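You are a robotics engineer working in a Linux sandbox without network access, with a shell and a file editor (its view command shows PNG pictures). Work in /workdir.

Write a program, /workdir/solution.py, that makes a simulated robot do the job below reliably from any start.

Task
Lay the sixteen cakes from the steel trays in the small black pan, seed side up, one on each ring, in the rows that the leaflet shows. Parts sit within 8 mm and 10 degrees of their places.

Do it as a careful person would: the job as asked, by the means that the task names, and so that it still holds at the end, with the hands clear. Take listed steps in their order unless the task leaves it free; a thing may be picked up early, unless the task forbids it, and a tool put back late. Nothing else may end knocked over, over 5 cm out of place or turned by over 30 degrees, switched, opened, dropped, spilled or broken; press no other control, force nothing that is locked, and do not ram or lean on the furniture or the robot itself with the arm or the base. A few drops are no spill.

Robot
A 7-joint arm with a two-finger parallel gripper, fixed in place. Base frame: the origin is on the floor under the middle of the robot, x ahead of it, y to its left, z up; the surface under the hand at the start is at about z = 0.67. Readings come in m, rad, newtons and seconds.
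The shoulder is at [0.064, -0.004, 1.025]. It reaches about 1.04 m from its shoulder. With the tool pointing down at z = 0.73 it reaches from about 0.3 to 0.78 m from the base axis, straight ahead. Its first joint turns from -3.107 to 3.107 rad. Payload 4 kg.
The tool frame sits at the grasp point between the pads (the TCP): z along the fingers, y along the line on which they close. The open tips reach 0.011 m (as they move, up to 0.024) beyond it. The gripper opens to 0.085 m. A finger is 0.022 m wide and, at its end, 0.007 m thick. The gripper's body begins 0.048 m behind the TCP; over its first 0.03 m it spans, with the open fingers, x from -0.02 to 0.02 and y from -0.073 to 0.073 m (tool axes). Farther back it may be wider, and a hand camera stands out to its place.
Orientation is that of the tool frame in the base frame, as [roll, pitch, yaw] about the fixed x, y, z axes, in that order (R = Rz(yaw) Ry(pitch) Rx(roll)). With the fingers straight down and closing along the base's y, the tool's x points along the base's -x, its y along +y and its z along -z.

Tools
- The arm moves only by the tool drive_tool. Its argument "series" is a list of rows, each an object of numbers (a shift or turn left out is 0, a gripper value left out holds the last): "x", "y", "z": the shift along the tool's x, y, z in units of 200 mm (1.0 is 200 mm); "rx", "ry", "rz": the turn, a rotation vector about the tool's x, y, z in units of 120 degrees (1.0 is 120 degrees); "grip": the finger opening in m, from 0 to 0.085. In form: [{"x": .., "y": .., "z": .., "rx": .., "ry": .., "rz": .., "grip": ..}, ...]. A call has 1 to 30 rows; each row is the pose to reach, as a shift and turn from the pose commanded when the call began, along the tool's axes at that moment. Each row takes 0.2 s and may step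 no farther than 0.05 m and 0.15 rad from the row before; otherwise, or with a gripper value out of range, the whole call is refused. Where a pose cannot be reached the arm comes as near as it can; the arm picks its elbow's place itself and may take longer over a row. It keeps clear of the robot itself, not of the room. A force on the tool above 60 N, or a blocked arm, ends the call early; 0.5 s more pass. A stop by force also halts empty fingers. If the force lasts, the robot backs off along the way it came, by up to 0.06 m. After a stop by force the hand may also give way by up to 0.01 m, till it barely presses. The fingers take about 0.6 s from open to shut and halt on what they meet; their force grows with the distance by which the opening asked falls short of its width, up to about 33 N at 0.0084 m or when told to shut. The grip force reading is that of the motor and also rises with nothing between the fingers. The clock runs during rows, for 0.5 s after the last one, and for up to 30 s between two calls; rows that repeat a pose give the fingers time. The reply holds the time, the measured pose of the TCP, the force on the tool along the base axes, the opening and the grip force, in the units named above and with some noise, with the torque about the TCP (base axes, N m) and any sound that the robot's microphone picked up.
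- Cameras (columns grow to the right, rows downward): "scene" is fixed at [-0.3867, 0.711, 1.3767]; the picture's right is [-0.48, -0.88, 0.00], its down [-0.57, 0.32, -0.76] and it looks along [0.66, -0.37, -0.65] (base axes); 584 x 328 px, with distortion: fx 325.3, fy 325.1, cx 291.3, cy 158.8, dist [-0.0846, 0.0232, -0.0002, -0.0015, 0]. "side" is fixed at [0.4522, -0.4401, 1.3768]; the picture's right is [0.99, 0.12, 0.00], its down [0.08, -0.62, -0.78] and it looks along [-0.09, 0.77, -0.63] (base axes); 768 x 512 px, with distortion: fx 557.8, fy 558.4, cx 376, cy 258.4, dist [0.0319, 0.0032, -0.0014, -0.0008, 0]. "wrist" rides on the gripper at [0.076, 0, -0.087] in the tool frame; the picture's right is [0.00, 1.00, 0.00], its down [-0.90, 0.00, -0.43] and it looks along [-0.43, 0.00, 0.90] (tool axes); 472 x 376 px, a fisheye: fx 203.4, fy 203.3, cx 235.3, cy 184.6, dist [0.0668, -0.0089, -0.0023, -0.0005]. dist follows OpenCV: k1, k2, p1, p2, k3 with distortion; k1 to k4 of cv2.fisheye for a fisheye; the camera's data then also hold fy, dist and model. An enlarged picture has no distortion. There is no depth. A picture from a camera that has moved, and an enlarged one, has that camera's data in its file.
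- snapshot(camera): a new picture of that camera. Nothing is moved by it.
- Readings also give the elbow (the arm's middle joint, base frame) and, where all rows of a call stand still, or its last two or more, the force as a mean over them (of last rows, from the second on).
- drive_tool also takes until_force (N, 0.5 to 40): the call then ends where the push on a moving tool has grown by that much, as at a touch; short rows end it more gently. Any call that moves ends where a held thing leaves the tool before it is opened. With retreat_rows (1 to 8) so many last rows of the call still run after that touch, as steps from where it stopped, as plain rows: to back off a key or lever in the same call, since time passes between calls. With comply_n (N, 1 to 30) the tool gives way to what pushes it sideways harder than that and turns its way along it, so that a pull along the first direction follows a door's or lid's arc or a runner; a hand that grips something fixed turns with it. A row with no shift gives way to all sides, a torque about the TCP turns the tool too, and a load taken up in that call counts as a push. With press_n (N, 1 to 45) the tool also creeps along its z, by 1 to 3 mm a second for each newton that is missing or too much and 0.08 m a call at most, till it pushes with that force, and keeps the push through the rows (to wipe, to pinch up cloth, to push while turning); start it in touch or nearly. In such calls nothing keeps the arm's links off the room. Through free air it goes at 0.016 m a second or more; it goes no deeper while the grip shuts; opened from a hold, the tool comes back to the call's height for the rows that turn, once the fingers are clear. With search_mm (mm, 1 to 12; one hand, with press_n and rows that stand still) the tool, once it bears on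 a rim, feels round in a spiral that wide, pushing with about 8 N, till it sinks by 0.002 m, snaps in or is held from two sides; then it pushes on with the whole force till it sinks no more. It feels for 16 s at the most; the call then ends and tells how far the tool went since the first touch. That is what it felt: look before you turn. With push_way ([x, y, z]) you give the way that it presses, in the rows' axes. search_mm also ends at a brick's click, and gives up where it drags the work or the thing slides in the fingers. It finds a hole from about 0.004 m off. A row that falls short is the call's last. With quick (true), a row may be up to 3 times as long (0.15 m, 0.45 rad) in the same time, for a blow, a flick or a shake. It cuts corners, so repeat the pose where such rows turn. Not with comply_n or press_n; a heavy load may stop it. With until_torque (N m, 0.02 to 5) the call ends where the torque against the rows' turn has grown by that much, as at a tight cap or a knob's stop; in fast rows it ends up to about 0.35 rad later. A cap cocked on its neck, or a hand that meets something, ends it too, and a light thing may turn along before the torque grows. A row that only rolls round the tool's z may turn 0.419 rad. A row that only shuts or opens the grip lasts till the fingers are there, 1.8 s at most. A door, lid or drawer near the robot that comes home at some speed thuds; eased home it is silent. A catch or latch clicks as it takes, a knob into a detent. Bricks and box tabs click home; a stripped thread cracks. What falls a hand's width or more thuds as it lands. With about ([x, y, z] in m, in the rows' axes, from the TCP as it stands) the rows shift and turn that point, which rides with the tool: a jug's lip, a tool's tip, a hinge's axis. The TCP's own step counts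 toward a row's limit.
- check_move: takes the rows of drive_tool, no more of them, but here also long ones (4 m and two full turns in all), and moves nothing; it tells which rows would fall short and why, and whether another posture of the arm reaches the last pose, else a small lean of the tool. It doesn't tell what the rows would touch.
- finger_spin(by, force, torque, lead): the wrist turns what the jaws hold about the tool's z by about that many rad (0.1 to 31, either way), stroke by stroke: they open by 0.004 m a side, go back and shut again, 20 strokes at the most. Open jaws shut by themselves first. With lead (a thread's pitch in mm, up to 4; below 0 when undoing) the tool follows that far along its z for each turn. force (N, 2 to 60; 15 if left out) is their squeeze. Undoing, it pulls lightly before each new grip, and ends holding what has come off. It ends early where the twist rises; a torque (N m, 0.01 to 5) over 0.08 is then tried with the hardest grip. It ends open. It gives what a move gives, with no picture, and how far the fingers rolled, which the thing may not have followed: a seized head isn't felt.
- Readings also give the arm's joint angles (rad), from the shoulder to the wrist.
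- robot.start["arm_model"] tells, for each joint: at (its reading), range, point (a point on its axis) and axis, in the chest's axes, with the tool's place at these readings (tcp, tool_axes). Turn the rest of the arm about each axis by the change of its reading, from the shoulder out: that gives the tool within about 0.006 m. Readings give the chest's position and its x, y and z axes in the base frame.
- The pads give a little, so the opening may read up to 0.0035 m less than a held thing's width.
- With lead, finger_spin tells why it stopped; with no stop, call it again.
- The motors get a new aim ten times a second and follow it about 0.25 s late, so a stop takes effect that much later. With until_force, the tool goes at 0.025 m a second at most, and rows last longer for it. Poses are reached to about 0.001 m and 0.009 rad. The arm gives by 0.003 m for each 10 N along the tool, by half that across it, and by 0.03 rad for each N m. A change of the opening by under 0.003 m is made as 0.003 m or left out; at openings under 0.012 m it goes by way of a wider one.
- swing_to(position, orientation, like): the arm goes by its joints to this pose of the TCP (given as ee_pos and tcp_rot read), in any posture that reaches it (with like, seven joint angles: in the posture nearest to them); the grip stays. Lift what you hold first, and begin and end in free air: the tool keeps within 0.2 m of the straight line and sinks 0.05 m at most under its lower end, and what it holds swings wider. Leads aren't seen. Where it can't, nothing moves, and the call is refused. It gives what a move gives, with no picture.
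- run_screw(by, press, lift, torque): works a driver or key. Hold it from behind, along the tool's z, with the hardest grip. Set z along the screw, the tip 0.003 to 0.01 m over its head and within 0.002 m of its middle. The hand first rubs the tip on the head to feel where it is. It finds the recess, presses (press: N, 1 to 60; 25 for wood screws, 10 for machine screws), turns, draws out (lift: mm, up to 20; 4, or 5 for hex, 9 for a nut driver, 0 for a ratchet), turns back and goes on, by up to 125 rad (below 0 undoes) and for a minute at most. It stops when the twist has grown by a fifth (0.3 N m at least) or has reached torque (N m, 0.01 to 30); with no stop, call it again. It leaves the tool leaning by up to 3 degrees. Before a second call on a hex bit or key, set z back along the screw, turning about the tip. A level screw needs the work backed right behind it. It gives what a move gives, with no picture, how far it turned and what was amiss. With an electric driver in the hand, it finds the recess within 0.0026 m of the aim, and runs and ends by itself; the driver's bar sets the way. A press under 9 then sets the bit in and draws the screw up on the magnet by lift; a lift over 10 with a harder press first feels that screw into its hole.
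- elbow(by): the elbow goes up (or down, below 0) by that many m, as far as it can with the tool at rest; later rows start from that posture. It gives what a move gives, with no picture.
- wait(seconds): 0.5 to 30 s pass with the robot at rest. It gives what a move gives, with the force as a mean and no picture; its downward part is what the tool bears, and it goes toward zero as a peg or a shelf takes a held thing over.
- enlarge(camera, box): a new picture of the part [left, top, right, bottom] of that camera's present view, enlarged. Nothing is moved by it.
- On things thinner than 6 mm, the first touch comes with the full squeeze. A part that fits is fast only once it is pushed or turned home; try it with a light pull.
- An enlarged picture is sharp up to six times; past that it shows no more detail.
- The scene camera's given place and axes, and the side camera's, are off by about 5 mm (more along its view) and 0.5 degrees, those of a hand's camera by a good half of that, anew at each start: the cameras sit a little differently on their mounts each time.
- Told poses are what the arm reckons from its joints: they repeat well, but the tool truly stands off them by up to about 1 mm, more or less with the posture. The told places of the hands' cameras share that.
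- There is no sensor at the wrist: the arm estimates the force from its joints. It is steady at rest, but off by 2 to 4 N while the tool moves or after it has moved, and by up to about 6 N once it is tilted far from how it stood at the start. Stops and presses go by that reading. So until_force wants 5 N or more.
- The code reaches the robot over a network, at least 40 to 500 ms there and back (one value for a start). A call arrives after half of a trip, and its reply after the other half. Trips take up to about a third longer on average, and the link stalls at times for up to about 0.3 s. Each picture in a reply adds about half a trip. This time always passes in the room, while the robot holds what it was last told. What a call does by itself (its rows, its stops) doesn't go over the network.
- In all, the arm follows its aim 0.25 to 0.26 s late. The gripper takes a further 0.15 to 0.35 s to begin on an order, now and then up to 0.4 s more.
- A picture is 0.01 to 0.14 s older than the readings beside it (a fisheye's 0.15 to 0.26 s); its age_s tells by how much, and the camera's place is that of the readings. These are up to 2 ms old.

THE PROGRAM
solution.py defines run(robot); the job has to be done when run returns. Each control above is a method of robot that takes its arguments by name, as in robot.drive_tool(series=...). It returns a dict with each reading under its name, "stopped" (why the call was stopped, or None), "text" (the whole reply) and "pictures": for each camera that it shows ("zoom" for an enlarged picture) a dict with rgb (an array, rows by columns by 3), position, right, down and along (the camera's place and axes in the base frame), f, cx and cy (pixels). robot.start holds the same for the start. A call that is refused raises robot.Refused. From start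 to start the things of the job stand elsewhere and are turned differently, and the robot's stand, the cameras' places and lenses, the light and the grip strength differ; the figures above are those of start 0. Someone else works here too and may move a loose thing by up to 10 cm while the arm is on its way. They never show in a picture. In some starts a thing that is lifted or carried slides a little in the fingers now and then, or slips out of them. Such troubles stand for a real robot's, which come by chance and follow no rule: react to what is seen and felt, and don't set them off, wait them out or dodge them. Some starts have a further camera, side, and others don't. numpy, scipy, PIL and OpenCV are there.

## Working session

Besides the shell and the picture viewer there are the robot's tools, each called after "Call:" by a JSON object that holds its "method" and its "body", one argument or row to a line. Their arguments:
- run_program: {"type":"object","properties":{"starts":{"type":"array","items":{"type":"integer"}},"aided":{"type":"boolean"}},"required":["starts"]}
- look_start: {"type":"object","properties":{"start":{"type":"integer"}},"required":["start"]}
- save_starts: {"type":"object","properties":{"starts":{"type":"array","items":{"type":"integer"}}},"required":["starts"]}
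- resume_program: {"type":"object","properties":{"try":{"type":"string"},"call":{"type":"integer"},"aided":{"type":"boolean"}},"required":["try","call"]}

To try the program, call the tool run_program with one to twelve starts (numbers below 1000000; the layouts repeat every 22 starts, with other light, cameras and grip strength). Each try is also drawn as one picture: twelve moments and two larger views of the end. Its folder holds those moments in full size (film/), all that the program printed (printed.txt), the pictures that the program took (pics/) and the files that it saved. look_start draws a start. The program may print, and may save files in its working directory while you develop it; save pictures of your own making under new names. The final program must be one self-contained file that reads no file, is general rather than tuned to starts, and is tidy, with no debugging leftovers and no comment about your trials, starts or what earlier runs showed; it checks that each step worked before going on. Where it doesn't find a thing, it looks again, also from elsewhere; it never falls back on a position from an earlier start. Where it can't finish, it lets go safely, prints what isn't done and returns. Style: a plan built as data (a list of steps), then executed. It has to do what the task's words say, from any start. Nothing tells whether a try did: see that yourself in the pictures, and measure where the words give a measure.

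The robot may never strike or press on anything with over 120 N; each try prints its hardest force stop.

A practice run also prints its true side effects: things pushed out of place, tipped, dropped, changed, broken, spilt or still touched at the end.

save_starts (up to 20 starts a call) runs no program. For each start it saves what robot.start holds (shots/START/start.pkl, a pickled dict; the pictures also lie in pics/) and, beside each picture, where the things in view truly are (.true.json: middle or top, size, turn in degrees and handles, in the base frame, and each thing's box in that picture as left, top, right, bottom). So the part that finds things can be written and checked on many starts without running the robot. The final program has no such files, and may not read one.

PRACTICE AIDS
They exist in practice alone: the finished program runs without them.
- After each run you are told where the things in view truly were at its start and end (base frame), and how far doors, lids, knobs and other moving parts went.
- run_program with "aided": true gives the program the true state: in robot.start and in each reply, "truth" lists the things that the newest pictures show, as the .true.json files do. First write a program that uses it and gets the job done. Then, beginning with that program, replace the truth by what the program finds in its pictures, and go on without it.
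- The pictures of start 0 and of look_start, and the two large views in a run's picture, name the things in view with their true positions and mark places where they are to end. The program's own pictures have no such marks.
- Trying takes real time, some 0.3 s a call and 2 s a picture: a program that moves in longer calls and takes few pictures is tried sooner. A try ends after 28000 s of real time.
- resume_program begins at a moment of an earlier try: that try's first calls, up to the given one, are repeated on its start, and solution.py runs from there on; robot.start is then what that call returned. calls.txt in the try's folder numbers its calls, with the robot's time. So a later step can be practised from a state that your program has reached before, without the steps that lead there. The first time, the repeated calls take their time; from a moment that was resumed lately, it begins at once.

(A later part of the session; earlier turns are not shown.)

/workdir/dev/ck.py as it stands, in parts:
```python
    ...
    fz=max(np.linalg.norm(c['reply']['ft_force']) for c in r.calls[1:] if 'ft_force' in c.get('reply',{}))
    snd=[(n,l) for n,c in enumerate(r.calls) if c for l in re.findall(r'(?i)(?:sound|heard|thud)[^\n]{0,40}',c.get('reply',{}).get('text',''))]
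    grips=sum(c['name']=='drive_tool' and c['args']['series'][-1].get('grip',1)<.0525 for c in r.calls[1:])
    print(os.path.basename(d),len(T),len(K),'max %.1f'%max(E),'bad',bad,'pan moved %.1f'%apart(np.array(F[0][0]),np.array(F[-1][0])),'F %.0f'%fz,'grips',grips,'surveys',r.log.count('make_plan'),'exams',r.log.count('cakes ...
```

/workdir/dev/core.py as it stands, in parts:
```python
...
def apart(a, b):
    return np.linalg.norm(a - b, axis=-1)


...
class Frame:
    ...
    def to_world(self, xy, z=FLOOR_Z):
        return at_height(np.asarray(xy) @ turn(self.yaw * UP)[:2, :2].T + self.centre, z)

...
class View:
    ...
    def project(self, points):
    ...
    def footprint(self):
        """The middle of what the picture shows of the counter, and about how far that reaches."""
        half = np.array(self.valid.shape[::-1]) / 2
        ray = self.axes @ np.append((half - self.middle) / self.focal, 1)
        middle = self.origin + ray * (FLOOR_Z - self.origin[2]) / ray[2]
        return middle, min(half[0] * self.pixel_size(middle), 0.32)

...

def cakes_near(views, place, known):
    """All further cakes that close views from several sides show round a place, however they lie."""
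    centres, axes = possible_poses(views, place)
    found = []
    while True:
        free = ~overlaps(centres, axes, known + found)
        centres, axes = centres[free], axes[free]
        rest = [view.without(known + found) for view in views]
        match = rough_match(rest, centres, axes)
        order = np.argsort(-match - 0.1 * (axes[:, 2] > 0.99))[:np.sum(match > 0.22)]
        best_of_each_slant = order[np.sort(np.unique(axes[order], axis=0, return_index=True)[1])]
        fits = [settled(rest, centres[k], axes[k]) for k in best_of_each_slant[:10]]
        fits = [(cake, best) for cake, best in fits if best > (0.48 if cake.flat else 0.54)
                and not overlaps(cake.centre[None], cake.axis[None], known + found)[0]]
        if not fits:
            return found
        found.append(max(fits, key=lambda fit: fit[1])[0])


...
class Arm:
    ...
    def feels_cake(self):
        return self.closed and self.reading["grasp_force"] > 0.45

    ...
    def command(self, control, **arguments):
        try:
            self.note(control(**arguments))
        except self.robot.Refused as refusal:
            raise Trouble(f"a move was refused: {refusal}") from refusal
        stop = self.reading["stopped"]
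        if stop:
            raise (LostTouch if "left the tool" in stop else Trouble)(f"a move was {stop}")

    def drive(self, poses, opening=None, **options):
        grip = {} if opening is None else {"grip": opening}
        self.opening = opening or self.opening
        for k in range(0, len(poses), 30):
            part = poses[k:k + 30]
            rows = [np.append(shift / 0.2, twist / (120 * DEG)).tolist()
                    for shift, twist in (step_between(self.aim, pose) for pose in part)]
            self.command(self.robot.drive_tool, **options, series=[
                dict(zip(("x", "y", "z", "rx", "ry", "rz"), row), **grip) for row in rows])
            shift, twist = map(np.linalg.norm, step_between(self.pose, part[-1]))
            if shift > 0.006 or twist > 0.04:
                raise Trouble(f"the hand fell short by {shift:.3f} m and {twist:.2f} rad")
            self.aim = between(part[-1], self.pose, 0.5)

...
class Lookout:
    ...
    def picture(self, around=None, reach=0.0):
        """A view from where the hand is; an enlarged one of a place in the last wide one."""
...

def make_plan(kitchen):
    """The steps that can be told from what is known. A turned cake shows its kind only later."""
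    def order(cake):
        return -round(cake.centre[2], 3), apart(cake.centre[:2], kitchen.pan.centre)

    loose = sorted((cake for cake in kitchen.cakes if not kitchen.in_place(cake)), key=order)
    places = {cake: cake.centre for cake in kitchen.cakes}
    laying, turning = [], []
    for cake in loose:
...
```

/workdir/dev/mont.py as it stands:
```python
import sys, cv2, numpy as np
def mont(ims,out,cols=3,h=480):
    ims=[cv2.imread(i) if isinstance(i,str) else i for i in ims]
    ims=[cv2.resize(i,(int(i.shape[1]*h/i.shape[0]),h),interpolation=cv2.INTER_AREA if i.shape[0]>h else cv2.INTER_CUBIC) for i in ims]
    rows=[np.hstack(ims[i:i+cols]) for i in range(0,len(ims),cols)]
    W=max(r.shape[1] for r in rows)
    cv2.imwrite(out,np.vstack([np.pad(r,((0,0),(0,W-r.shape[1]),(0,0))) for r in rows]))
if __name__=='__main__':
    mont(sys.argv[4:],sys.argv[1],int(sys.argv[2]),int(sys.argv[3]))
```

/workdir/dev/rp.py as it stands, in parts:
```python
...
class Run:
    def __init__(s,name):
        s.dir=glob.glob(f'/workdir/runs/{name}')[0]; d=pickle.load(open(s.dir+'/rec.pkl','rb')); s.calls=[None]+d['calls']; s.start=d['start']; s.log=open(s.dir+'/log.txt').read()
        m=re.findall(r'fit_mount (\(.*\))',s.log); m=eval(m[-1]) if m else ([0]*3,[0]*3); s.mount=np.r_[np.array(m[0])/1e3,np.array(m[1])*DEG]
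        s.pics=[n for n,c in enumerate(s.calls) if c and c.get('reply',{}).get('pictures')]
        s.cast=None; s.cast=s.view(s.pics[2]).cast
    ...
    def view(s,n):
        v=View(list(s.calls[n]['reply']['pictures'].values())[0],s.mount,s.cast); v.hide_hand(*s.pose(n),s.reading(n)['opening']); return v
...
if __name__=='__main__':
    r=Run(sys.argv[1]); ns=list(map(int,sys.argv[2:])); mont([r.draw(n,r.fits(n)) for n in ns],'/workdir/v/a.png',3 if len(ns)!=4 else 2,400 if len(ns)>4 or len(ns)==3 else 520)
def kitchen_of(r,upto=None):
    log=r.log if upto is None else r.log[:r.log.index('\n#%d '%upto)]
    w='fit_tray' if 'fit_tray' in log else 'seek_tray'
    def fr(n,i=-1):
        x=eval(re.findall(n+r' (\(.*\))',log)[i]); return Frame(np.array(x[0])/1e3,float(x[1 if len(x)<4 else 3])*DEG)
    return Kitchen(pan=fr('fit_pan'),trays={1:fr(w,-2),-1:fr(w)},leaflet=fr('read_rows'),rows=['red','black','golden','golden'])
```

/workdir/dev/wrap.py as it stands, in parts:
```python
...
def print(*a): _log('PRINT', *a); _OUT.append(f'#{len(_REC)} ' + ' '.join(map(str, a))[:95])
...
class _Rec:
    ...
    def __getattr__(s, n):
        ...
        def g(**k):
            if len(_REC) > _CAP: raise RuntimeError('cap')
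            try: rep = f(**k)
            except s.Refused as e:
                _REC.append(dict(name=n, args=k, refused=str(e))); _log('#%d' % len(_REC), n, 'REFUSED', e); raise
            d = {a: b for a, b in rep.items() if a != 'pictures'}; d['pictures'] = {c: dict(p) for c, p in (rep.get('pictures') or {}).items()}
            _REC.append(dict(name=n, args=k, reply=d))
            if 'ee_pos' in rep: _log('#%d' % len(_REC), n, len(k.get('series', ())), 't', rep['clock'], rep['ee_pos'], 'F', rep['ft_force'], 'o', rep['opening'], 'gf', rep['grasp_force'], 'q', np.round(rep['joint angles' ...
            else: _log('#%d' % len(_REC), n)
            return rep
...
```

Call:
{"method": "run_program", "body": {
  "starts": [100,101,102,103,104,105,106,107,108,109,110]
}}

```text
start 100: the program ran to its end; ended at 966 s after 466 calls; force stops 0; side effects: none; picture: runs/020_start100/film.png
truly, at the start (base frame, m): red stamped cake middle [0.172, 0.48, 0.683], turned 1.0 degrees; red stamped cake middle [0.611, 0.074, 0.683], turned -160.0 degrees; red stamped cake middle [0.762, 0.107, 0.683], turned -81.0 degrees; red stamped cake middle [0.213, 0.633, 0.683], turned -10.0 degrees; black sesame cake middle [0.663, 0.118, 0.683], turned 154.0 degrees; black sesame cake middle [0.125, 0.433, 0.683], turned -35.0 degrees; black sesame cake middle [0.814, 0.15, 0.683], turned -138.0 degrees; black sesame cake middle [0.165, 0.584, 0.683], turned 156.0 degrees; golden sesame cake middle [0.069, 0.487, 0.683], turned -135.0 degrees; golden sesame cake middle [0.714, 0.062, 0.683], turned -148.0 degrees; golden sesame cake middle [0.267, 0.579, 0.683], turned 13.0 degrees; golden sesame cake middle [0.763, 0.209, 0.683], turned 10.0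 degrees; golden sesame cake middle [0.661, 0.014, 0.683], turned -53.0 degrees; golden sesame cake middle [0.117, 0.537, 0.683], turned 98.0 degrees; golden sesame cake middle [0.713, 0.164, 0.683], turned -148.0 degrees; golden sesame cake middle [0.22, 0.531, 0.683], turned 45.0 degrees
truly, at the end (base frame, m): red stamped cake middle [0.454, 0.415, 0.683], turned 0.0 degrees; red stamped cake middle [0.514, 0.355, 0.683], turned -91.0 degrees; red stamped cake middle [0.573, 0.296, 0.683], turned -18.0 degrees; red stamped cake middle [0.394, 0.474, 0.683], turned -20.0 degrees; black sesame cake middle [0.467, 0.308, 0.683], turned -176.0 degrees; black sesame cake middle [0.408, 0.368, 0.683], turned -79.0 degrees; black sesame cake middle [0.526, 0.248, 0.683], turned 42.0 degrees; black sesame cake middle [0.347, 0.426, 0.683], turned -158.0 degrees; golden sesame cake middle [0.255, 0.334, 0.683], turned -157.0 degrees; golden sesame cake middle [0.48, 0.202, 0.683], turned 165.0 degrees; golden sesame cake middle [0.313, 0.274, 0.683], turned 62.0 degrees; golden sesame cake middle [0.432, 0.153, 0.683], turned -74.0 degrees; golden sesame cake middle [0.373, 0.214, 0.683], turned -22.0 degrees; golden sesame cake middle [0.301, 0.38, 0.683], turned 68.0 degrees; golden sesame cake middle [0.42, 0.261, 0.683], turned -116.0 degrees; golden sesame cake middle [0.361, 0.321, 0.683], turned 5.0 degrees
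#466 Done: all sixteen cakes lie on their rings, seed side up. | calls 466 cpu 77

start 101: the program ran to its end; ended at 1026 s after 427 calls; force stops 0; side effects: none; picture: runs/020_start101/film.png
truly, at the start (base frame, m): red stamped cake middle [0.069, 0.599, 0.683], turned 0.0 degrees; red stamped cake middle [0.501, 0.122, 0.683], turned -155.0 degrees; red stamped cake middle [0.65, 0.169, 0.683], turned -75.0 degrees; red stamped cake middle [0.114, 0.752, 0.683], turned -11.0 degrees; black sesame cake middle [0.55, 0.171, 0.683], turned 160.0 degrees; black sesame cake middle [0.021, 0.553, 0.683], turned -36.0 degrees; black sesame cake middle [0.697, 0.218, 0.683], turned -132.0 degrees; black sesame cake middle [0.064, 0.704, 0.683], turned 155.0 degrees; golden sesame cake middle [-0.034, 0.61, 0.683], turned -137.0 degrees; golden sesame cake middle [0.606, 0.12, 0.683], turned -143.0 degrees; golden sesame cake middle [0.166, 0.696, 0.683], turned 11.0 degrees; golden sesame cake middle [0.641, 0.271, 0.683], turned 15.0 degrees; golden sesame cake middle [0.558, 0.068, 0.683], turned -47.0 degrees; golden sesame cake middle [0.015, 0.658, 0.683], turned 96.0 degrees; golden sesame cake middle [0.595, 0.221, 0.683], turned -142.0 degrees; golden sesame cake middle [0.118, 0.649, 0.683], turned 43.0 degrees
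truly, at the end (base frame, m): red stamped cake middle [0.348, 0.52, 0.683], turned -10.0 degrees; red stamped cake middle [0.408, 0.461, 0.683], turned -94.0 degrees; red stamped cake middle [0.467, 0.402, 0.683], turned -15.0 degrees; red stamped cake middle [0.288, 0.579, 0.683], turned -32.0 degrees; black sesame cake middle [0.361, 0.414, 0.683], turned -151.0 degrees; black sesame cake middle [0.301, 0.474, 0.683], turned -118.0 degrees; black sesame cake middle [0.42, 0.355, 0.683], turned -93.0 degrees; black sesame cake middle [0.241, 0.533, 0.683], turned 154.0 degrees; golden sesame cake middle [0.149, 0.44, 0.683], turned -137.0 degrees; golden sesame cake middle [0.373, 0.308, 0.683], turned 153.0 degrees; golden sesame cake middle [0.207, 0.38, 0.683], turned -59.0 degrees; golden sesame cake middle [0.326, 0.261, 0.683], turned -78.0 degrees; golden sesame cake middle [0.267, 0.322, 0.683], turned -7.0 degrees; golden sesame cake middle [0.194, 0.486, 0.683], turned 86.0 degrees; golden sesame cake middle [0.314, 0.367, 0.683], turned -92.0 degrees; golden sesame cake middle [0.254, 0.427, 0.683], turned 24.0 degrees
#57 lay_on_ring failed: a cake isn't seen where it should be
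#427 Done: all sixteen cakes lie on their rings, seed side up. | calls 427 cpu 86

start 102: the program ran to its end; ended at 853 s after 398 calls; force stops 0; side effects: none; picture: runs/020_start102/film.png
truly, at the start (base frame, m): red stamped cake middle [0.131, 0.594, 0.683], turned -1.0 degrees; red stamped cake middle [0.525, 0.072, 0.683], turned -145.0 degrees; red stamped cake middle [0.663, 0.144, 0.683], turned -66.0 degrees; red stamped cake middle [0.177, 0.745, 0.683], turned -12.0 degrees; black sesame cake middle [0.564, 0.128, 0.683], turned 170.0 degrees; black sesame cake middle [0.083, 0.548, 0.683], turned -37.0 degrees; black sesame cake middle [0.701, 0.199, 0.683], turned -123.0 degrees; black sesame cake middle [0.128, 0.698, 0.683], turned 154.0 degrees; golden sesame cake middle [0.029, 0.605, 0.683], turned -137.0 degrees; golden sesame cake middle [0.628, 0.088, 0.683], turned -133.0 degrees; golden sesame cake middle [0.229, 0.69, 0.683], turned 11.0 degrees; golden sesame cake middle [0.637, 0.243, 0.683], turned 25.0 degrees; golden sesame cake middle [0.59, 0.028, 0.683], turned -37.0 degrees; golden sesame cake middle [0.078, 0.653, 0.683], turned 96.0 degrees; golden sesame cake middle [0.6, 0.186, 0.683], turned -132.0 degrees; golden sesame cake middle [0.181, 0.643, 0.683], turned 43.0 degrees
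truly, at the end (base frame, m): red stamped cake middle [0.383, 0.485, 0.683], turned -10.0 degrees; red stamped cake middle [0.443, 0.426, 0.683], turned -86.0 degrees; red stamped cake middle [0.501, 0.367, 0.683], turned -15.0 degrees; red stamped cake middle [0.324, 0.545, 0.683], turned -62.0 degrees; black sesame cake middle [0.395, 0.378, 0.683], turned -165.0 degrees; black sesame cake middle [0.337, 0.439, 0.683], turned -116.0 degrees; black sesame cake middle [0.455, 0.319, 0.683], turned -102.0 degrees; black sesame cake middle [0.277, 0.498, 0.683], turned 146.0 degrees; golden sesame cake middle [0.183, 0.404, 0.683], turned -137.0 degrees; golden sesame cake middle [0.362, 0.227, 0.683], turned -52.0 degrees; golden sesame cake middle [0.243, 0.345, 0.683], turned -109.0 degrees; golden sesame cake middle [0.408, 0.273, 0.683], turned -136.0 degrees; golden sesame cake middle [0.303, 0.286, 0.683], turned -17.0 degrees; golden sesame cake middle [0.23, 0.452, 0.683], turned 76.0 degrees; golden sesame cake middle [0.349, 0.332, 0.683], turned -102.0 degrees; golden sesame cake middle [0.29, 0.392, 0.683], turned 22.0 degrees
#398 Done: all sixteen cakes lie on their rings, seed side up. | calls 398 cpu 78

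start 103: the program ran to its end; ended at 783 s after 432 calls; force stops 0; side effects: none; picture: runs/020_start103/film.png
truly, at the start (base frame, m): red stamped cake middle [0.194, 0.508, 0.683], turned 0.0 degrees; red stamped cake middle [0.596, 0.064, 0.683], turned -153.0 degrees; red stamped cake middle [0.743, 0.116, 0.683], turned -74.0 degrees; red stamped cake middle [0.239, 0.661, 0.683], turned -11.0 degrees; black sesame cake middle [0.643, 0.114, 0.683], turned 162.0 degrees; black sesame cake middle [0.147, 0.462, 0.683], turned -36.0 degrees; black sesame cake middle [0.789, 0.165, 0.683], turned -131.0 degrees; black sesame cake middle [0.19, 0.613, 0.683], turned 155.0 degrees; golden sesame cake middle [0.092, 0.518, 0.683], turned -136.0 degrees; golden sesame cake middle [0.701, 0.065, 0.683], turned -141.0 degrees; golden sesame cake middle [0.291, 0.605, 0.683], turned 12.0 degrees; golden sesame cake middle [0.731, 0.217, 0.683], turned 17.0 degrees; golden sesame cake middle [0.654, 0.012, 0.683], turned -45.0 degrees; golden sesame cake middle [0.141, 0.567, 0.683], turned 96.0 degrees; golden sesame cake middle [0.687, 0.166, 0.683], turned -141.0 degrees; golden sesame cake middle [0.244, 0.558, 0.683], turned 43.0 degrees
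truly, at the end (base frame, m): red stamped cake middle [0.454, 0.415, 0.683], turned 0.0 degrees; red stamped cake middle [0.513, 0.356, 0.683], turned -86.0 degrees; red stamped cake middle [0.573, 0.296, 0.683], turned -13.0 degrees; red stamped cake middle [0.394, 0.475, 0.683], turned -21.0 degrees; black sesame cake middle [0.468, 0.309, 0.683], turned -179.0 degrees; black sesame cake middle [0.405, 0.367, 0.683], turned 79.0 degrees; black sesame cake middle [0.525, 0.249, 0.683], turned -61.0 degrees; black sesame cake middle [0.347, 0.427, 0.683], turned 143.0 degrees; golden sesame cake middle [0.254, 0.334, 0.683], turned -147.0 degrees; golden sesame cake middle [0.432, 0.155, 0.683], turned 24.0 degrees; golden sesame cake middle [0.313, 0.274, 0.683], turned -120.0 degrees; golden sesame cake middle [0.479, 0.202, 0.683], turned 14.0 degrees; golden sesame cake middle [0.373, 0.215, 0.683], turned -25.0 degrees; golden sesame cake middle [0.3, 0.381, 0.683], turned 66.0 degrees; golden sesame cake middle [0.42, 0.262, 0.683], turned -121.0 degrees; golden sesame cake middle [0.361, 0.322, 0.683], turned 4.0 degrees
#263 stand_on_edge failed: a cake isn't seen where it should be
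#432 Done: all sixteen cakes lie on their rings, seed side up. | calls 432 cpu 51

start 104: the program ran to its end; ended at 1014 s after 477 calls; force stops 0; side effects: none; picture: runs/020_start104/film.png
truly, at the start (base frame, m): red stamped cake middle [0.173, 0.564, 0.683], turned 3.0 degrees; red stamped cake middle [0.55, 0.12, 0.683], turned -157.0 degrees; red stamped cake middle [0.7, 0.16, 0.683], turned -78.0 degrees; red stamped cake middle [0.211, 0.719, 0.683], turned -9.0 degrees; black sesame cake middle [0.6, 0.166, 0.683], turned 157.0 degrees; black sesame cake middle [0.127, 0.516, 0.683], turned -34.0 degrees; black sesame cake middle [0.749, 0.206, 0.683], turned -135.0 degrees; black sesame cake middle [0.164, 0.669, 0.683], turned 157.0 degrees; golden sesame cake middle [0.07, 0.57, 0.683], turned -134.0 degrees; golden sesame cake middle [0.654, 0.113, 0.683], turned -146.0 degrees; golden sesame cake middle [0.265, 0.666, 0.683], turned 14.0 degrees; golden sesame cake middle [0.696, 0.263, 0.683], turned 13.0 degrees; golden sesame cake middle [0.604, 0.063, 0.683], turned -50.0 degrees; golden sesame cake middle [0.117, 0.621, 0.683], turned 99.0 degrees; golden sesame cake middle [0.648, 0.215, 0.683], turned -145.0 degrees; golden sesame cake middle [0.22, 0.617, 0.683], turned 46.0 degrees
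truly, at the end (base frame, m): red stamped cake middle [0.454, 0.485, 0.683], turned 2.0 degrees; red stamped cake middle [0.514, 0.425, 0.683], turned -95.0 degrees; red stamped cake middle [0.573, 0.366, 0.683], turned -19.0 degrees; red stamped cake middle [0.394, 0.545, 0.683], turned -28.0 degrees; black sesame cake middle [0.466, 0.379, 0.683], turned -163.0 degrees; black sesame cake middle [0.407, 0.439, 0.683], turned -113.0 degrees; black sesame cake middle [0.526, 0.319, 0.683], turned -55.0 degrees; black sesame cake middle [0.348, 0.498, 0.683], turned 178.0 degrees; golden sesame cake middle [0.254, 0.404, 0.683], turned -153.0 degrees; golden sesame cake middle [0.432, 0.226, 0.683], turned -30.0 degrees; golden sesame cake middle [0.315, 0.346, 0.683], turned -106.0 degrees; golden sesame cake middle [0.479, 0.273, 0.683], turned -149.0 degrees; golden sesame cake middle [0.373, 0.286, 0.683], turned -20.0 degrees; golden sesame cake middle [0.301, 0.451, 0.683], turned 78.0 degrees; golden sesame cake middle [0.42, 0.333, 0.683], turned -102.0 degrees; golden sesame cake middle [0.36, 0.392, 0.683], turned 16.0 degrees
#477 Done: all sixteen cakes lie on their rings, seed side up. | calls 477 cpu 130

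start 105: the program ran to its end; ended at 816 s after 405 calls; force stops 0; side effects: none; picture: runs/020_start105/film.png
truly, at the start (base frame, m): red stamped cake middle [0.238, 0.479, 0.683], turned -1.0 degrees; red stamped cake middle [0.635, 0.013, 0.683], turned -159.0 degrees; red stamped cake middle [0.786, 0.051, 0.683], turned -79.0 degrees; red stamped cake middle [0.284, 0.631, 0.683], turned -12.0 degrees; black sesame cake middle [0.686, 0.059, 0.683], turned 156.0 degrees; black sesame cake middle [0.19, 0.434, 0.683], turned -37.0 degrees; black sesame cake middle [0.836, 0.096, 0.683], turned -136.0 degrees; black sesame cake middle [0.235, 0.584, 0.683], turned 154.0 degrees; golden sesame cake middle [0.136, 0.49, 0.683], turned -137.0 degrees; golden sesame cake middle [0.739, 0.005, 0.683], turned -147.0 degrees; golden sesame cake middle [0.336, 0.575, 0.683], turned 11.0 degrees; golden sesame cake middle [0.784, 0.153, 0.683], turned 11.0 degrees; golden sesame cake middle [0.688, -0.044, 0.683], turned -51.0 degrees; golden sesame cake middle [0.185, 0.539, 0.683], turned 96.0 degrees; golden sesame cake middle [0.735, 0.106, 0.683], turned -146.0 degrees; golden sesame cake middle [0.288, 0.529, 0.683], turned 43.0 degrees
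truly, at the end (base frame, m): red stamped cake middle [0.524, 0.415, 0.683], turned 10.0 degrees; red stamped cake middle [0.584, 0.355, 0.683], turned -90.0 degrees; red stamped cake middle [0.643, 0.296, 0.683], turned -59.0 degrees; red stamped cake middle [0.465, 0.474, 0.683], turned -23.0 degrees; black sesame cake middle [0.538, 0.309, 0.683], turned -175.0 degrees; black sesame cake middle [0.476, 0.367, 0.683], turned -86.0 degrees; black sesame cake middle [0.597, 0.25, 0.683], turned -57.0 degrees; black sesame cake middle [0.419, 0.427, 0.683], turned 167.0 degrees; golden sesame cake middle [0.325, 0.334, 0.683], turned -168.0 degrees; golden sesame cake middle [0.504, 0.156, 0.683], turned -9.0 degrees; golden sesame cake middle [0.384, 0.274, 0.683], turned 60.0 degrees; golden sesame cake middle [0.549, 0.202, 0.683], turned 162.0 degrees; golden sesame cake middle [0.444, 0.214, 0.683], turned -41.0 degrees; golden sesame cake middle [0.372, 0.38, 0.683], turned 75.0 degrees; golden sesame cake middle [0.491, 0.262, 0.683], turned -116.0 degrees; golden sesame cake middle [0.431, 0.321, 0.683], turned 12.0 degrees
#405 Done: all sixteen cakes lie on their rings, seed side up. | calls 405 cpu 85

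start 106: the program ran to its end; ended at 905 s after 411 calls; force stops 0; side effects: none; picture: runs/020_start106/film.png
truly, at the start (base frame, m): red stamped cake middle [0.235, 0.471, 0.683], turned 3.0 degrees; red stamped cake middle [0.653, -0.023, 0.683], turned -146.0 degrees; red stamped cake middle [0.793, 0.047, 0.683], turned -67.0 degrees; red stamped cake middle [0.271, 0.626, 0.683], turned -8.0 degrees; black sesame cake middle [0.694, 0.033, 0.683], turned 169.0 degrees; black sesame cake middle [0.19, 0.423, 0.683], turned -33.0 degrees; black sesame cake middle [0.832, 0.102, 0.683], turned -124.0 degrees; black sesame cake middle [0.225, 0.576, 0.683], turned 158.0 degrees; golden sesame cake middle [0.132, 0.476, 0.683], turned -133.0 degrees; golden sesame cake middle [0.757, -0.008, 0.683], turned -134.0 degrees; golden sesame cake middle [0.327, 0.573, 0.683], turned 14.0 degrees; golden sesame cake middle [0.768, 0.146, 0.683], turned 24.0 degrees; golden sesame cake middle [0.717, -0.067, 0.683], turned -38.0 degrees; golden sesame cake middle [0.178, 0.528, 0.683], turned 99.0 degrees; golden sesame cake middle [0.73, 0.09, 0.683], turned -133.0 degrees; golden sesame cake middle [0.282, 0.524, 0.683], turned 46.0 degrees
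truly, at the end (base frame, m): red stamped cake middle [0.489, 0.379, 0.683], turned 13.0 degrees; red stamped cake middle [0.55, 0.32, 0.683], turned -87.0 degrees; red stamped cake middle [0.608, 0.26, 0.683], turned -26.0 degrees; red stamped cake middle [0.43, 0.439, 0.683], turned -18.0 degrees; black sesame cake middle [0.503, 0.272, 0.683], turned -172.0 degrees; black sesame cake middle [0.442, 0.331, 0.683], turned 79.0 degrees; black sesame cake middle [0.561, 0.213, 0.683], turned 126.0 degrees; black sesame cake middle [0.384, 0.392, 0.683], turned 141.0 degrees; golden sesame cake middle [0.29, 0.298, 0.683], turned -172.0 degrees; golden sesame cake middle [0.468, 0.121, 0.683], turned -108.0 degrees; golden sesame cake middle [0.35, 0.239, 0.683], turned -126.0 degrees; golden sesame cake middle [0.515, 0.167, 0.683], turned 131.0 degrees; golden sesame cake middle [0.408, 0.179, 0.683], turned -78.0 degrees; golden sesame cake middle [0.337, 0.345, 0.683], turned 70.0 degrees; golden sesame cake middle [0.455, 0.226, 0.683], turned -124.0 degrees; golden sesame cake middle [0.397, 0.286, 0.683], turned 7.0 degrees
#411 Done: all sixteen cakes lie on their rings, seed side up. | calls 411 cpu 91

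start 107: the program ran to its end; ended at 803 s after 418 calls; force stops 0; side effects: none; picture: runs/020_start107/film.png
truly, at the start (base frame, m): red stamped cake middle [0.64, -0.038, 0.683], turned -89.0 degrees; red stamped cake middle [0.263, -0.506, 0.683], turned 109.0 degrees; red stamped cake middle [0.294, -0.659, 0.683], turned -172.0 degrees; red stamped cake middle [0.793, -0.079, 0.683], turned -100.0 degrees; black sesame cake middle [0.306, -0.56, 0.683], turned 64.0 degrees; black sesame cake middle [0.593, 0.008, 0.683], turned -125.0 degrees; black sesame cake middle [0.337, -0.711, 0.683], turned 131.0 degrees; black sesame cake middle [0.745, -0.031, 0.683], turned 66.0 degrees; golden sesame cake middle [0.648, 0.064, 0.683], turned 135.0 degrees; golden sesame cake middle [0.25, -0.61, 0.683], turned 121.0 degrees; golden sesame cake middle [0.739, -0.133, 0.683], turned -77.0 degrees; golden sesame cake middle [0.396, -0.661, 0.683], turned -81.0 degrees; golden sesame cake middle [0.203, -0.556, 0.683], turned -143.0 degrees; golden sesame cake middle [0.698, 0.017, 0.683], turned 8.0 degrees; golden sesame cake middle [0.352, -0.61, 0.683], turned 122.0 degrees; golden sesame cake middle [0.691, -0.087, 0.683], turned -45.0 degrees
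truly, at the end (base frame, m): red stamped cake middle [0.555, -0.312, 0.683], turned -99.0 degrees; red stamped cake middle [0.497, -0.371, 0.683], turned 177.0 degrees; red stamped cake middle [0.437, -0.432, 0.683], turned -121.0 degrees; red stamped cake middle [0.615, -0.253, 0.683], turned -140.0 degrees; black sesame cake middle [0.449, -0.326, 0.683], turned 113.0 degrees; black sesame cake middle [0.509, -0.266, 0.683], turned 164.0 degrees; black sesame cake middle [0.391, -0.386, 0.683], turned 2.0 degrees; black sesame cake middle [0.568, -0.206, 0.683], turned 90.0 degrees; golden sesame cake middle [0.475, -0.112, 0.683], turned 134.0 degrees; golden sesame cake middle [0.298, -0.291, 0.683], turned 23.0 degrees; golden sesame cake middle [0.416, -0.173, 0.683], turned 173.0 degrees; golden sesame cake middle [0.344, -0.338, 0.683], turned -64.0 degrees; golden sesame cake middle [0.357, -0.232, 0.683], turned -104.0 degrees; golden sesame cake middle [0.522, -0.16, 0.683], turned -3.0 degrees; golden sesame cake middle [0.403, -0.279, 0.683], turned 172.0 degrees; golden sesame cake middle [0.462, -0.219, 0.683], turned -65.0 degrees
#243 stand_on_edge failed: a cake isn't seen where it should be
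#418 Done: all sixteen cakes lie on their rings, seed side up. | calls 418 cpu 89

start 108: the program ran to its end; ended at 891 s after 429 calls; force stops 0; side effects: none; picture: runs/020_start108/film.png
truly, at the start (base frame, m): red stamped cake middle [0.167, 0.621, 0.683], turned 0.0 degrees; red stamped cake middle [0.534, 0.168, 0.683], turned -162.0 degrees; red stamped cake middle [0.687, 0.196, 0.683], turned -83.0 degrees; red stamped cake middle [0.211, 0.773, 0.683], turned -11.0 degrees; black sesame cake middle [0.589, 0.21, 0.683], turned 152.0 degrees; black sesame cake middle [0.12, 0.574, 0.683], turned -36.0 degrees; black sesame cake middle [0.741, 0.237, 0.683], turned -140.0 degrees; black sesame cake middle [0.162, 0.725, 0.683], turned 155.0 degrees; golden sesame cake middle [0.065, 0.63, 0.683], turned -136.0 degrees; golden sesame cake middle [0.638, 0.153, 0.683], turned -151.0 degrees; golden sesame cake middle [0.264, 0.718, 0.683], turned 12.0 degrees; golden sesame cake middle [0.692, 0.298, 0.683], turned 8.0 degrees; golden sesame cake middle [0.583, 0.107, 0.683], turned -55.0 degrees; golden sesame cake middle [0.113, 0.679, 0.683], turned 97.0 degrees; golden sesame cake middle [0.64, 0.254, 0.683], turned -150.0 degrees; golden sesame cake middle [0.217, 0.671, 0.683], turned 44.0 degrees
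truly, at the end (base frame, m): red stamped cake middle [0.418, 0.52, 0.683], turned -10.0 degrees; red stamped cake middle [0.478, 0.46, 0.683], turned -94.0 degrees; red stamped cake middle [0.537, 0.401, 0.683], turned -24.0 degrees; red stamped cake middle [0.36, 0.58, 0.683], turned -71.0 degrees; black sesame cake middle [0.432, 0.414, 0.683], turned -168.0 degrees; black sesame cake middle [0.371, 0.473, 0.683], turned -1.0 degrees; black sesame cake middle [0.491, 0.356, 0.683], turned -61.0 degrees; black sesame cake middle [0.313, 0.534, 0.683], turned 144.0 degrees; golden sesame cake middle [0.219, 0.439, 0.683], turned -146.0 degrees; golden sesame cake middle [0.445, 0.308, 0.683], turned -8.0 degrees; golden sesame cake middle [0.279, 0.381, 0.683], turned 135.0 degrees; golden sesame cake middle [0.397, 0.261, 0.683], turned 94.0 degrees; golden sesame cake middle [0.338, 0.32, 0.683], turned -25.0 degrees; golden sesame cake middle [0.266, 0.486, 0.683], turned 76.0 degrees; golden sesame cake middle [0.384, 0.367, 0.683], turned -109.0 degrees; golden sesame cake middle [0.325, 0.426, 0.683], turned 21.0 degrees
#429 Done: all sixteen cakes lie on their rings, seed side up. | calls 429 cpu 95

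start 109: the program ran to its end; ended at 801 s after 415 calls; force stops 0; side effects: none; picture: runs/020_start109/film.png
truly, at the start (base frame, m): red stamped cake middle [0.235, 0.548, 0.683], turned 1.0 degrees; red stamped cake middle [0.609, 0.051, 0.683], turned -162.0 degrees; red stamped cake middle [0.762, 0.079, 0.683], turned -83.0 degrees; red stamped cake middle [0.278, 0.701, 0.683], turned -10.0 degrees; black sesame cake middle [0.663, 0.093, 0.683], turned 153.0 degrees; black sesame cake middle [0.188, 0.502, 0.683], turned -36.0 degrees; black sesame cake middle [0.815, 0.121, 0.683], turned -140.0 degrees; black sesame cake middle [0.229, 0.653, 0.683], turned 156.0 degrees; golden sesame cake middle [0.133, 0.557, 0.683], turned -136.0 degrees; golden sesame cake middle [0.713, 0.036, 0.683], turned -150.0 degrees; golden sesame cake middle [0.331, 0.647, 0.683], turned 12.0 degrees; golden sesame cake middle [0.766, 0.181, 0.683], turned 8.0 degrees; golden sesame cake middle [0.658, -0.01, 0.683], turned -54.0 degrees; golden sesame cake middle [0.181, 0.607, 0.683], turned 97.0 degrees; golden sesame cake middle [0.714, 0.138, 0.683], turned -149.0 degrees; golden sesame cake middle [0.284, 0.599, 0.683], turned 44.0 degrees
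truly, at the end (base frame, m): red stamped cake middle [0.49, 0.45, 0.683], turned 0.0 degrees; red stamped cake middle [0.548, 0.39, 0.683], turned -94.0 degrees; red stamped cake middle [0.608, 0.332, 0.683], turned -51.0 degrees; red stamped cake middle [0.43, 0.509, 0.683], turned -30.0 degrees; black sesame cake middle [0.502, 0.344, 0.683], turned -179.0 degrees; black sesame cake middle [0.442, 0.404, 0.683], turned 36.0 degrees; black sesame cake middle [0.561, 0.285, 0.683], turned -61.0 degrees; black sesame cake middle [0.382, 0.463, 0.683], turned 116.0 degrees; golden sesame cake middle [0.289, 0.369, 0.683], turned -166.0 degrees; golden sesame cake middle [0.468, 0.192, 0.683], turned -2.0 degrees; golden sesame cake middle [0.348, 0.31, 0.683], turned -118.0 degrees; golden sesame cake middle [0.515, 0.239, 0.683], turned 159.0 degrees; golden sesame cake middle [0.408, 0.25, 0.683], turned -24.0 degrees; golden sesame cake middle [0.336, 0.416, 0.683], turned 77.0 degrees; golden sesame cake middle [0.455, 0.297, 0.683], turned -119.0 degrees; golden sesame cake middle [0.396, 0.357, 0.683], turned 14.0 degrees
#415 Done: all sixteen cakes lie on their rings, seed side up. | calls 415 cpu 93

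start 110: the program ran to its end; ended at 1052 s after 447 calls; force stops 0; side effects: none; picture: runs/020_start110/film.png
truly, at the start (base frame, m): red stamped cake middle [0.083, 0.544, 0.683], turned 2.0 degrees; red stamped cake middle [0.451, 0.074, 0.683], turned -162.0 degrees; red stamped cake middle [0.604, 0.104, 0.683], turned -82.0 degrees; red stamped cake middle [0.121, 0.698, 0.683], turned -9.0 degrees; black sesame cake middle [0.505, 0.117, 0.683], turned 153.0 degrees; black sesame cake middle [0.037, 0.496, 0.683], turned -34.0 degrees; black sesame cake middle [0.657, 0.146, 0.683], turned -139.0 degrees; black sesame cake middle [0.074, 0.648, 0.683], turned 157.0 degrees; golden sesame cake middle [-0.02, 0.55, 0.683], turned -134.0 degrees; golden sesame cake middle [0.555, 0.06, 0.683], turned -150.0 degrees; golden sesame cake middle [0.176, 0.645, 0.683], turned 14.0 degrees; golden sesame cake middle [0.608, 0.206, 0.683], turned 8.0 degrees; golden sesame cake middle [0.501, 0.014, 0.683], turned -54.0 degrees; golden sesame cake middle [0.027, 0.601, 0.683], turned 99.0 degrees; golden sesame cake middle [0.556, 0.162, 0.683], turned -149.0 degrees; golden sesame cake middle [0.13, 0.596, 0.683], turned 45.0 degrees
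truly, at the end (base frame, m): red stamped cake middle [0.347, 0.45, 0.683], turned -7.0 degrees; red stamped cake middle [0.407, 0.39, 0.683], turned -93.0 degrees; red stamped cake middle [0.466, 0.329, 0.683], turned -27.0 degrees; red stamped cake middle [0.288, 0.509, 0.683], turned -19.0 degrees; black sesame cake middle [0.359, 0.342, 0.683], turned -169.0 degrees; black sesame cake middle [0.3, 0.403, 0.683], turned -124.0 degrees; black sesame cake middle [0.42, 0.284, 0.683], turned -100.0 degrees; black sesame cake middle [0.241, 0.462, 0.683], turned 24.0 degrees; golden sesame cake middle [0.148, 0.37, 0.683], turned -134.0 degrees; golden sesame cake middle [0.326, 0.191, 0.683], turned -14.0 degrees; golden sesame cake middle [0.208, 0.309, 0.683], turned -96.0 degrees; golden sesame cake middle [0.372, 0.237, 0.683], turned 24.0 degrees; golden sesame cake middle [0.268, 0.25, 0.683], turned -14.0 degrees; golden sesame cake middle [0.195, 0.415, 0.683], turned 99.0 degrees; golden sesame cake middle [0.314, 0.297, 0.683], turned -109.0 degrees; golden sesame cake middle [0.255, 0.356, 0.683], turned 26.0 degrees
#238 stand_on_edge failed: a cake isn't seen where it should be
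#447 Done: all sixteen cakes lie on their rings, seed side up. | calls 447 cpu 172
```

```bash
cd /workdir/dev; cat > endv.py <<'E'
"""montage of the last pan views, rectified: endv.py 'NNN*'"""
from rp import *
import os
ims=[]
for d in sorted(glob.glob('/workdir/runs/'+sys.argv[1])):
    r=Run(os.path.basename(d)); k=kitchen_of(r)
    # last 4 pan quarter zooms
    z=[n for n in r.pics if r.calls[n]['name']=='enlarge' and apart(r.view(n).footprint()[0][:2],k.pan.centre)<.14 ]
    q=[n for n in z if all(m in z for m in range(n-3,n))][-1]
    loc=np.stack(np.meshgrid(np.arange(.145,-.145,-.0008),np.arange(.185,-.185,-.0008),indexing='ij'),-1)
    P=k.pan.to_world(loc,.685); im=np.zeros(P.shape[:2]+(3,),np.uint8); best=np.full(P.shape[:2],9.)
    for n in range(q-3,q+1):
        v=r.view(n); px=v.project(P).astype(np.float32); a=cv2.remap(v.picture['rgb'][...,::-1].copy(),px,None,cv2.INTER_AREA)
        dd=apart(P,v.footprint()[0]); m=(dd<best)&(a.sum(-1)>0); im[m]=a[m]; best[m]=dd[m]
    cv2.putText(im,d.split('start')[-1],(2,16),0,.6,(0,255,0),2); ims.append(im)
    fz=max(np.linalg.norm(c['reply']['ft_force']) for c in r.calls[1:] if 'ft_force' in c.get('reply',{}))
    gf=max(c['reply']['grasp_force'] for c in r.calls[1:] if 'ft_force' in c.get('reply',{}))
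    snd=[(n,l) for n,c in enumerate(r.calls) if c for l in re.findall(r'(?i)(?:sound|heard|thud)[^\n]{0,40}',c.get('reply',{}).get('text',''))]
    grips=sum(c['name']=='drive_tool' and c['args']['series'][-1].get('grip',1)<.0525 for c in r.calls[1:])
    print(os.path.basename(d),'F %.0f gf %.1f'%(fz,gf),'grips',grips,'surveys',r.log.count('make_plan'),'exams',r.log.count('cakes_near'),'left',r.log.count('left the tool'),snd[:3])
while len(ims)%4: ims.append(0*ims[0])
cv2.imwrite('/workdir/v/a.png',np.vstack([np.hstack(ims[i:i+4]) for i in range(0,len(ims),4)]))
E
python3 endv.py '020*'
```

```text
Traceback (most recent call last):
  File "/workdir/dev/endv.py", line 9, in <module>
    q=[n for n in z if all(m in z for m in range(n-3,n))][-1]
      ~~~~~~~~~~~~~~~~~~~~~~~~~~~~~~~~~~~~~~~~~~~~~~~~~~~^^^^
IndexError: list index out of range
```

View /workdir/v/a.png

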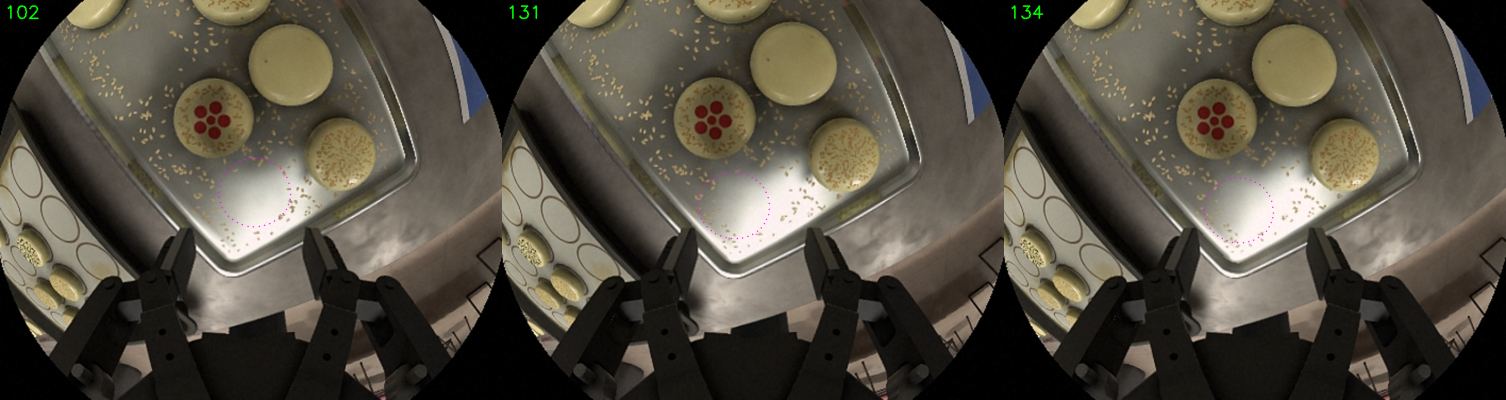

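View /workdir/runs/020_start107/film.png

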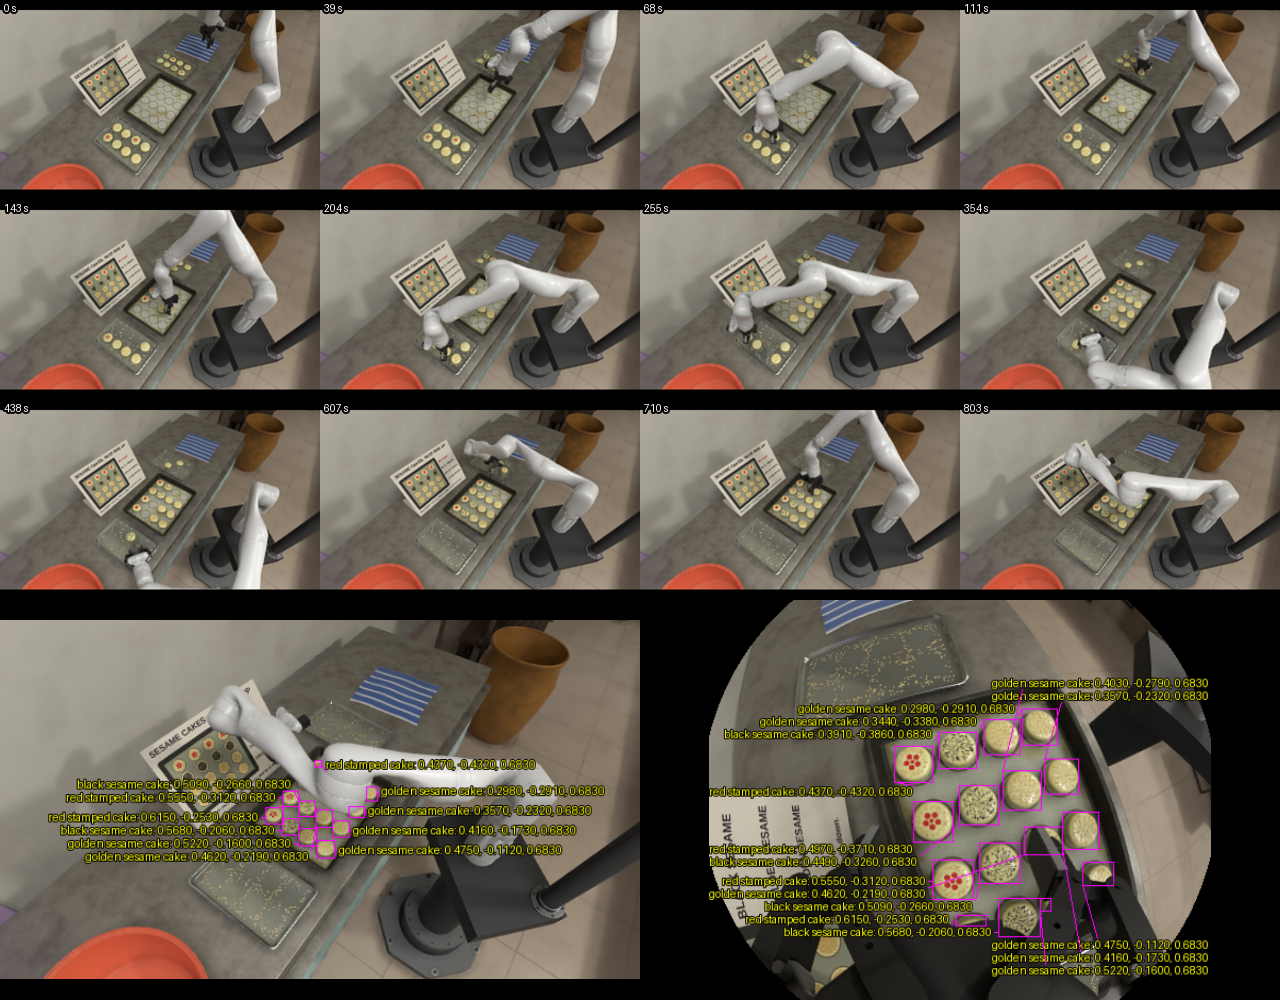

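```bash
cd /workdir/dev && python3 - <<'E'
s=open('endv.py').read()
s=s.replace(" and apart(r.view(n).footprint()[0][:2],k.pan.centre)<.14 ","")
s=s.replace("'left',r.log","'elbow z %.2f'%min(c['reply']['elbow'][2] for c in r.calls[1:] if 'elbow' in c.get('reply',{})),'left',r.log")
open('endv.py','w').write(s)
E
python3 endv.py '020*'
```

```text
020_start100 F 5 gf 18.2 grips 56 surveys 3 exams 1 elbow z 0.93 left 31 []
020_start101 F 9 gf 19.7 grips 35 surveys 4 exams 1 elbow z 0.98 left 13 []
020_start102 F 4 gf 7.0 grips 29 surveys 3 exams 1 elbow z 0.94 left 9 []
020_start103 F 6 gf 25.6 grips 37 surveys 4 exams 0 elbow z 0.93 left 15 []
020_start104 F 5 gf 18.4 grips 51 surveys 3 exams 3 elbow z 0.95 left 18 []
020_start105 F 5 gf 19.8 grips 33 surveys 3 exams 1 elbow z 0.93 left 10 []
020_start106 F 5 gf 16.0 grips 29 surveys 3 exams 2 elbow z 0.96 left 6 []
020_start107 F 5 gf 14.1 grips 28 surveys 4 exams 1 elbow z 0.95 left 8 []
020_start108 F 4 gf 21.3 grips 38 surveys 3 exams 2 elbow z 0.94 left 15 []
020_start109 F 3 gf 22.0 grips 32 surveys 3 exams 2 elbow z 0.96 left 10 []
020_start110 F 4 gf 18.1 grips 27 surveys 4 exams 5 elbow z 0.94 left 4 []
```

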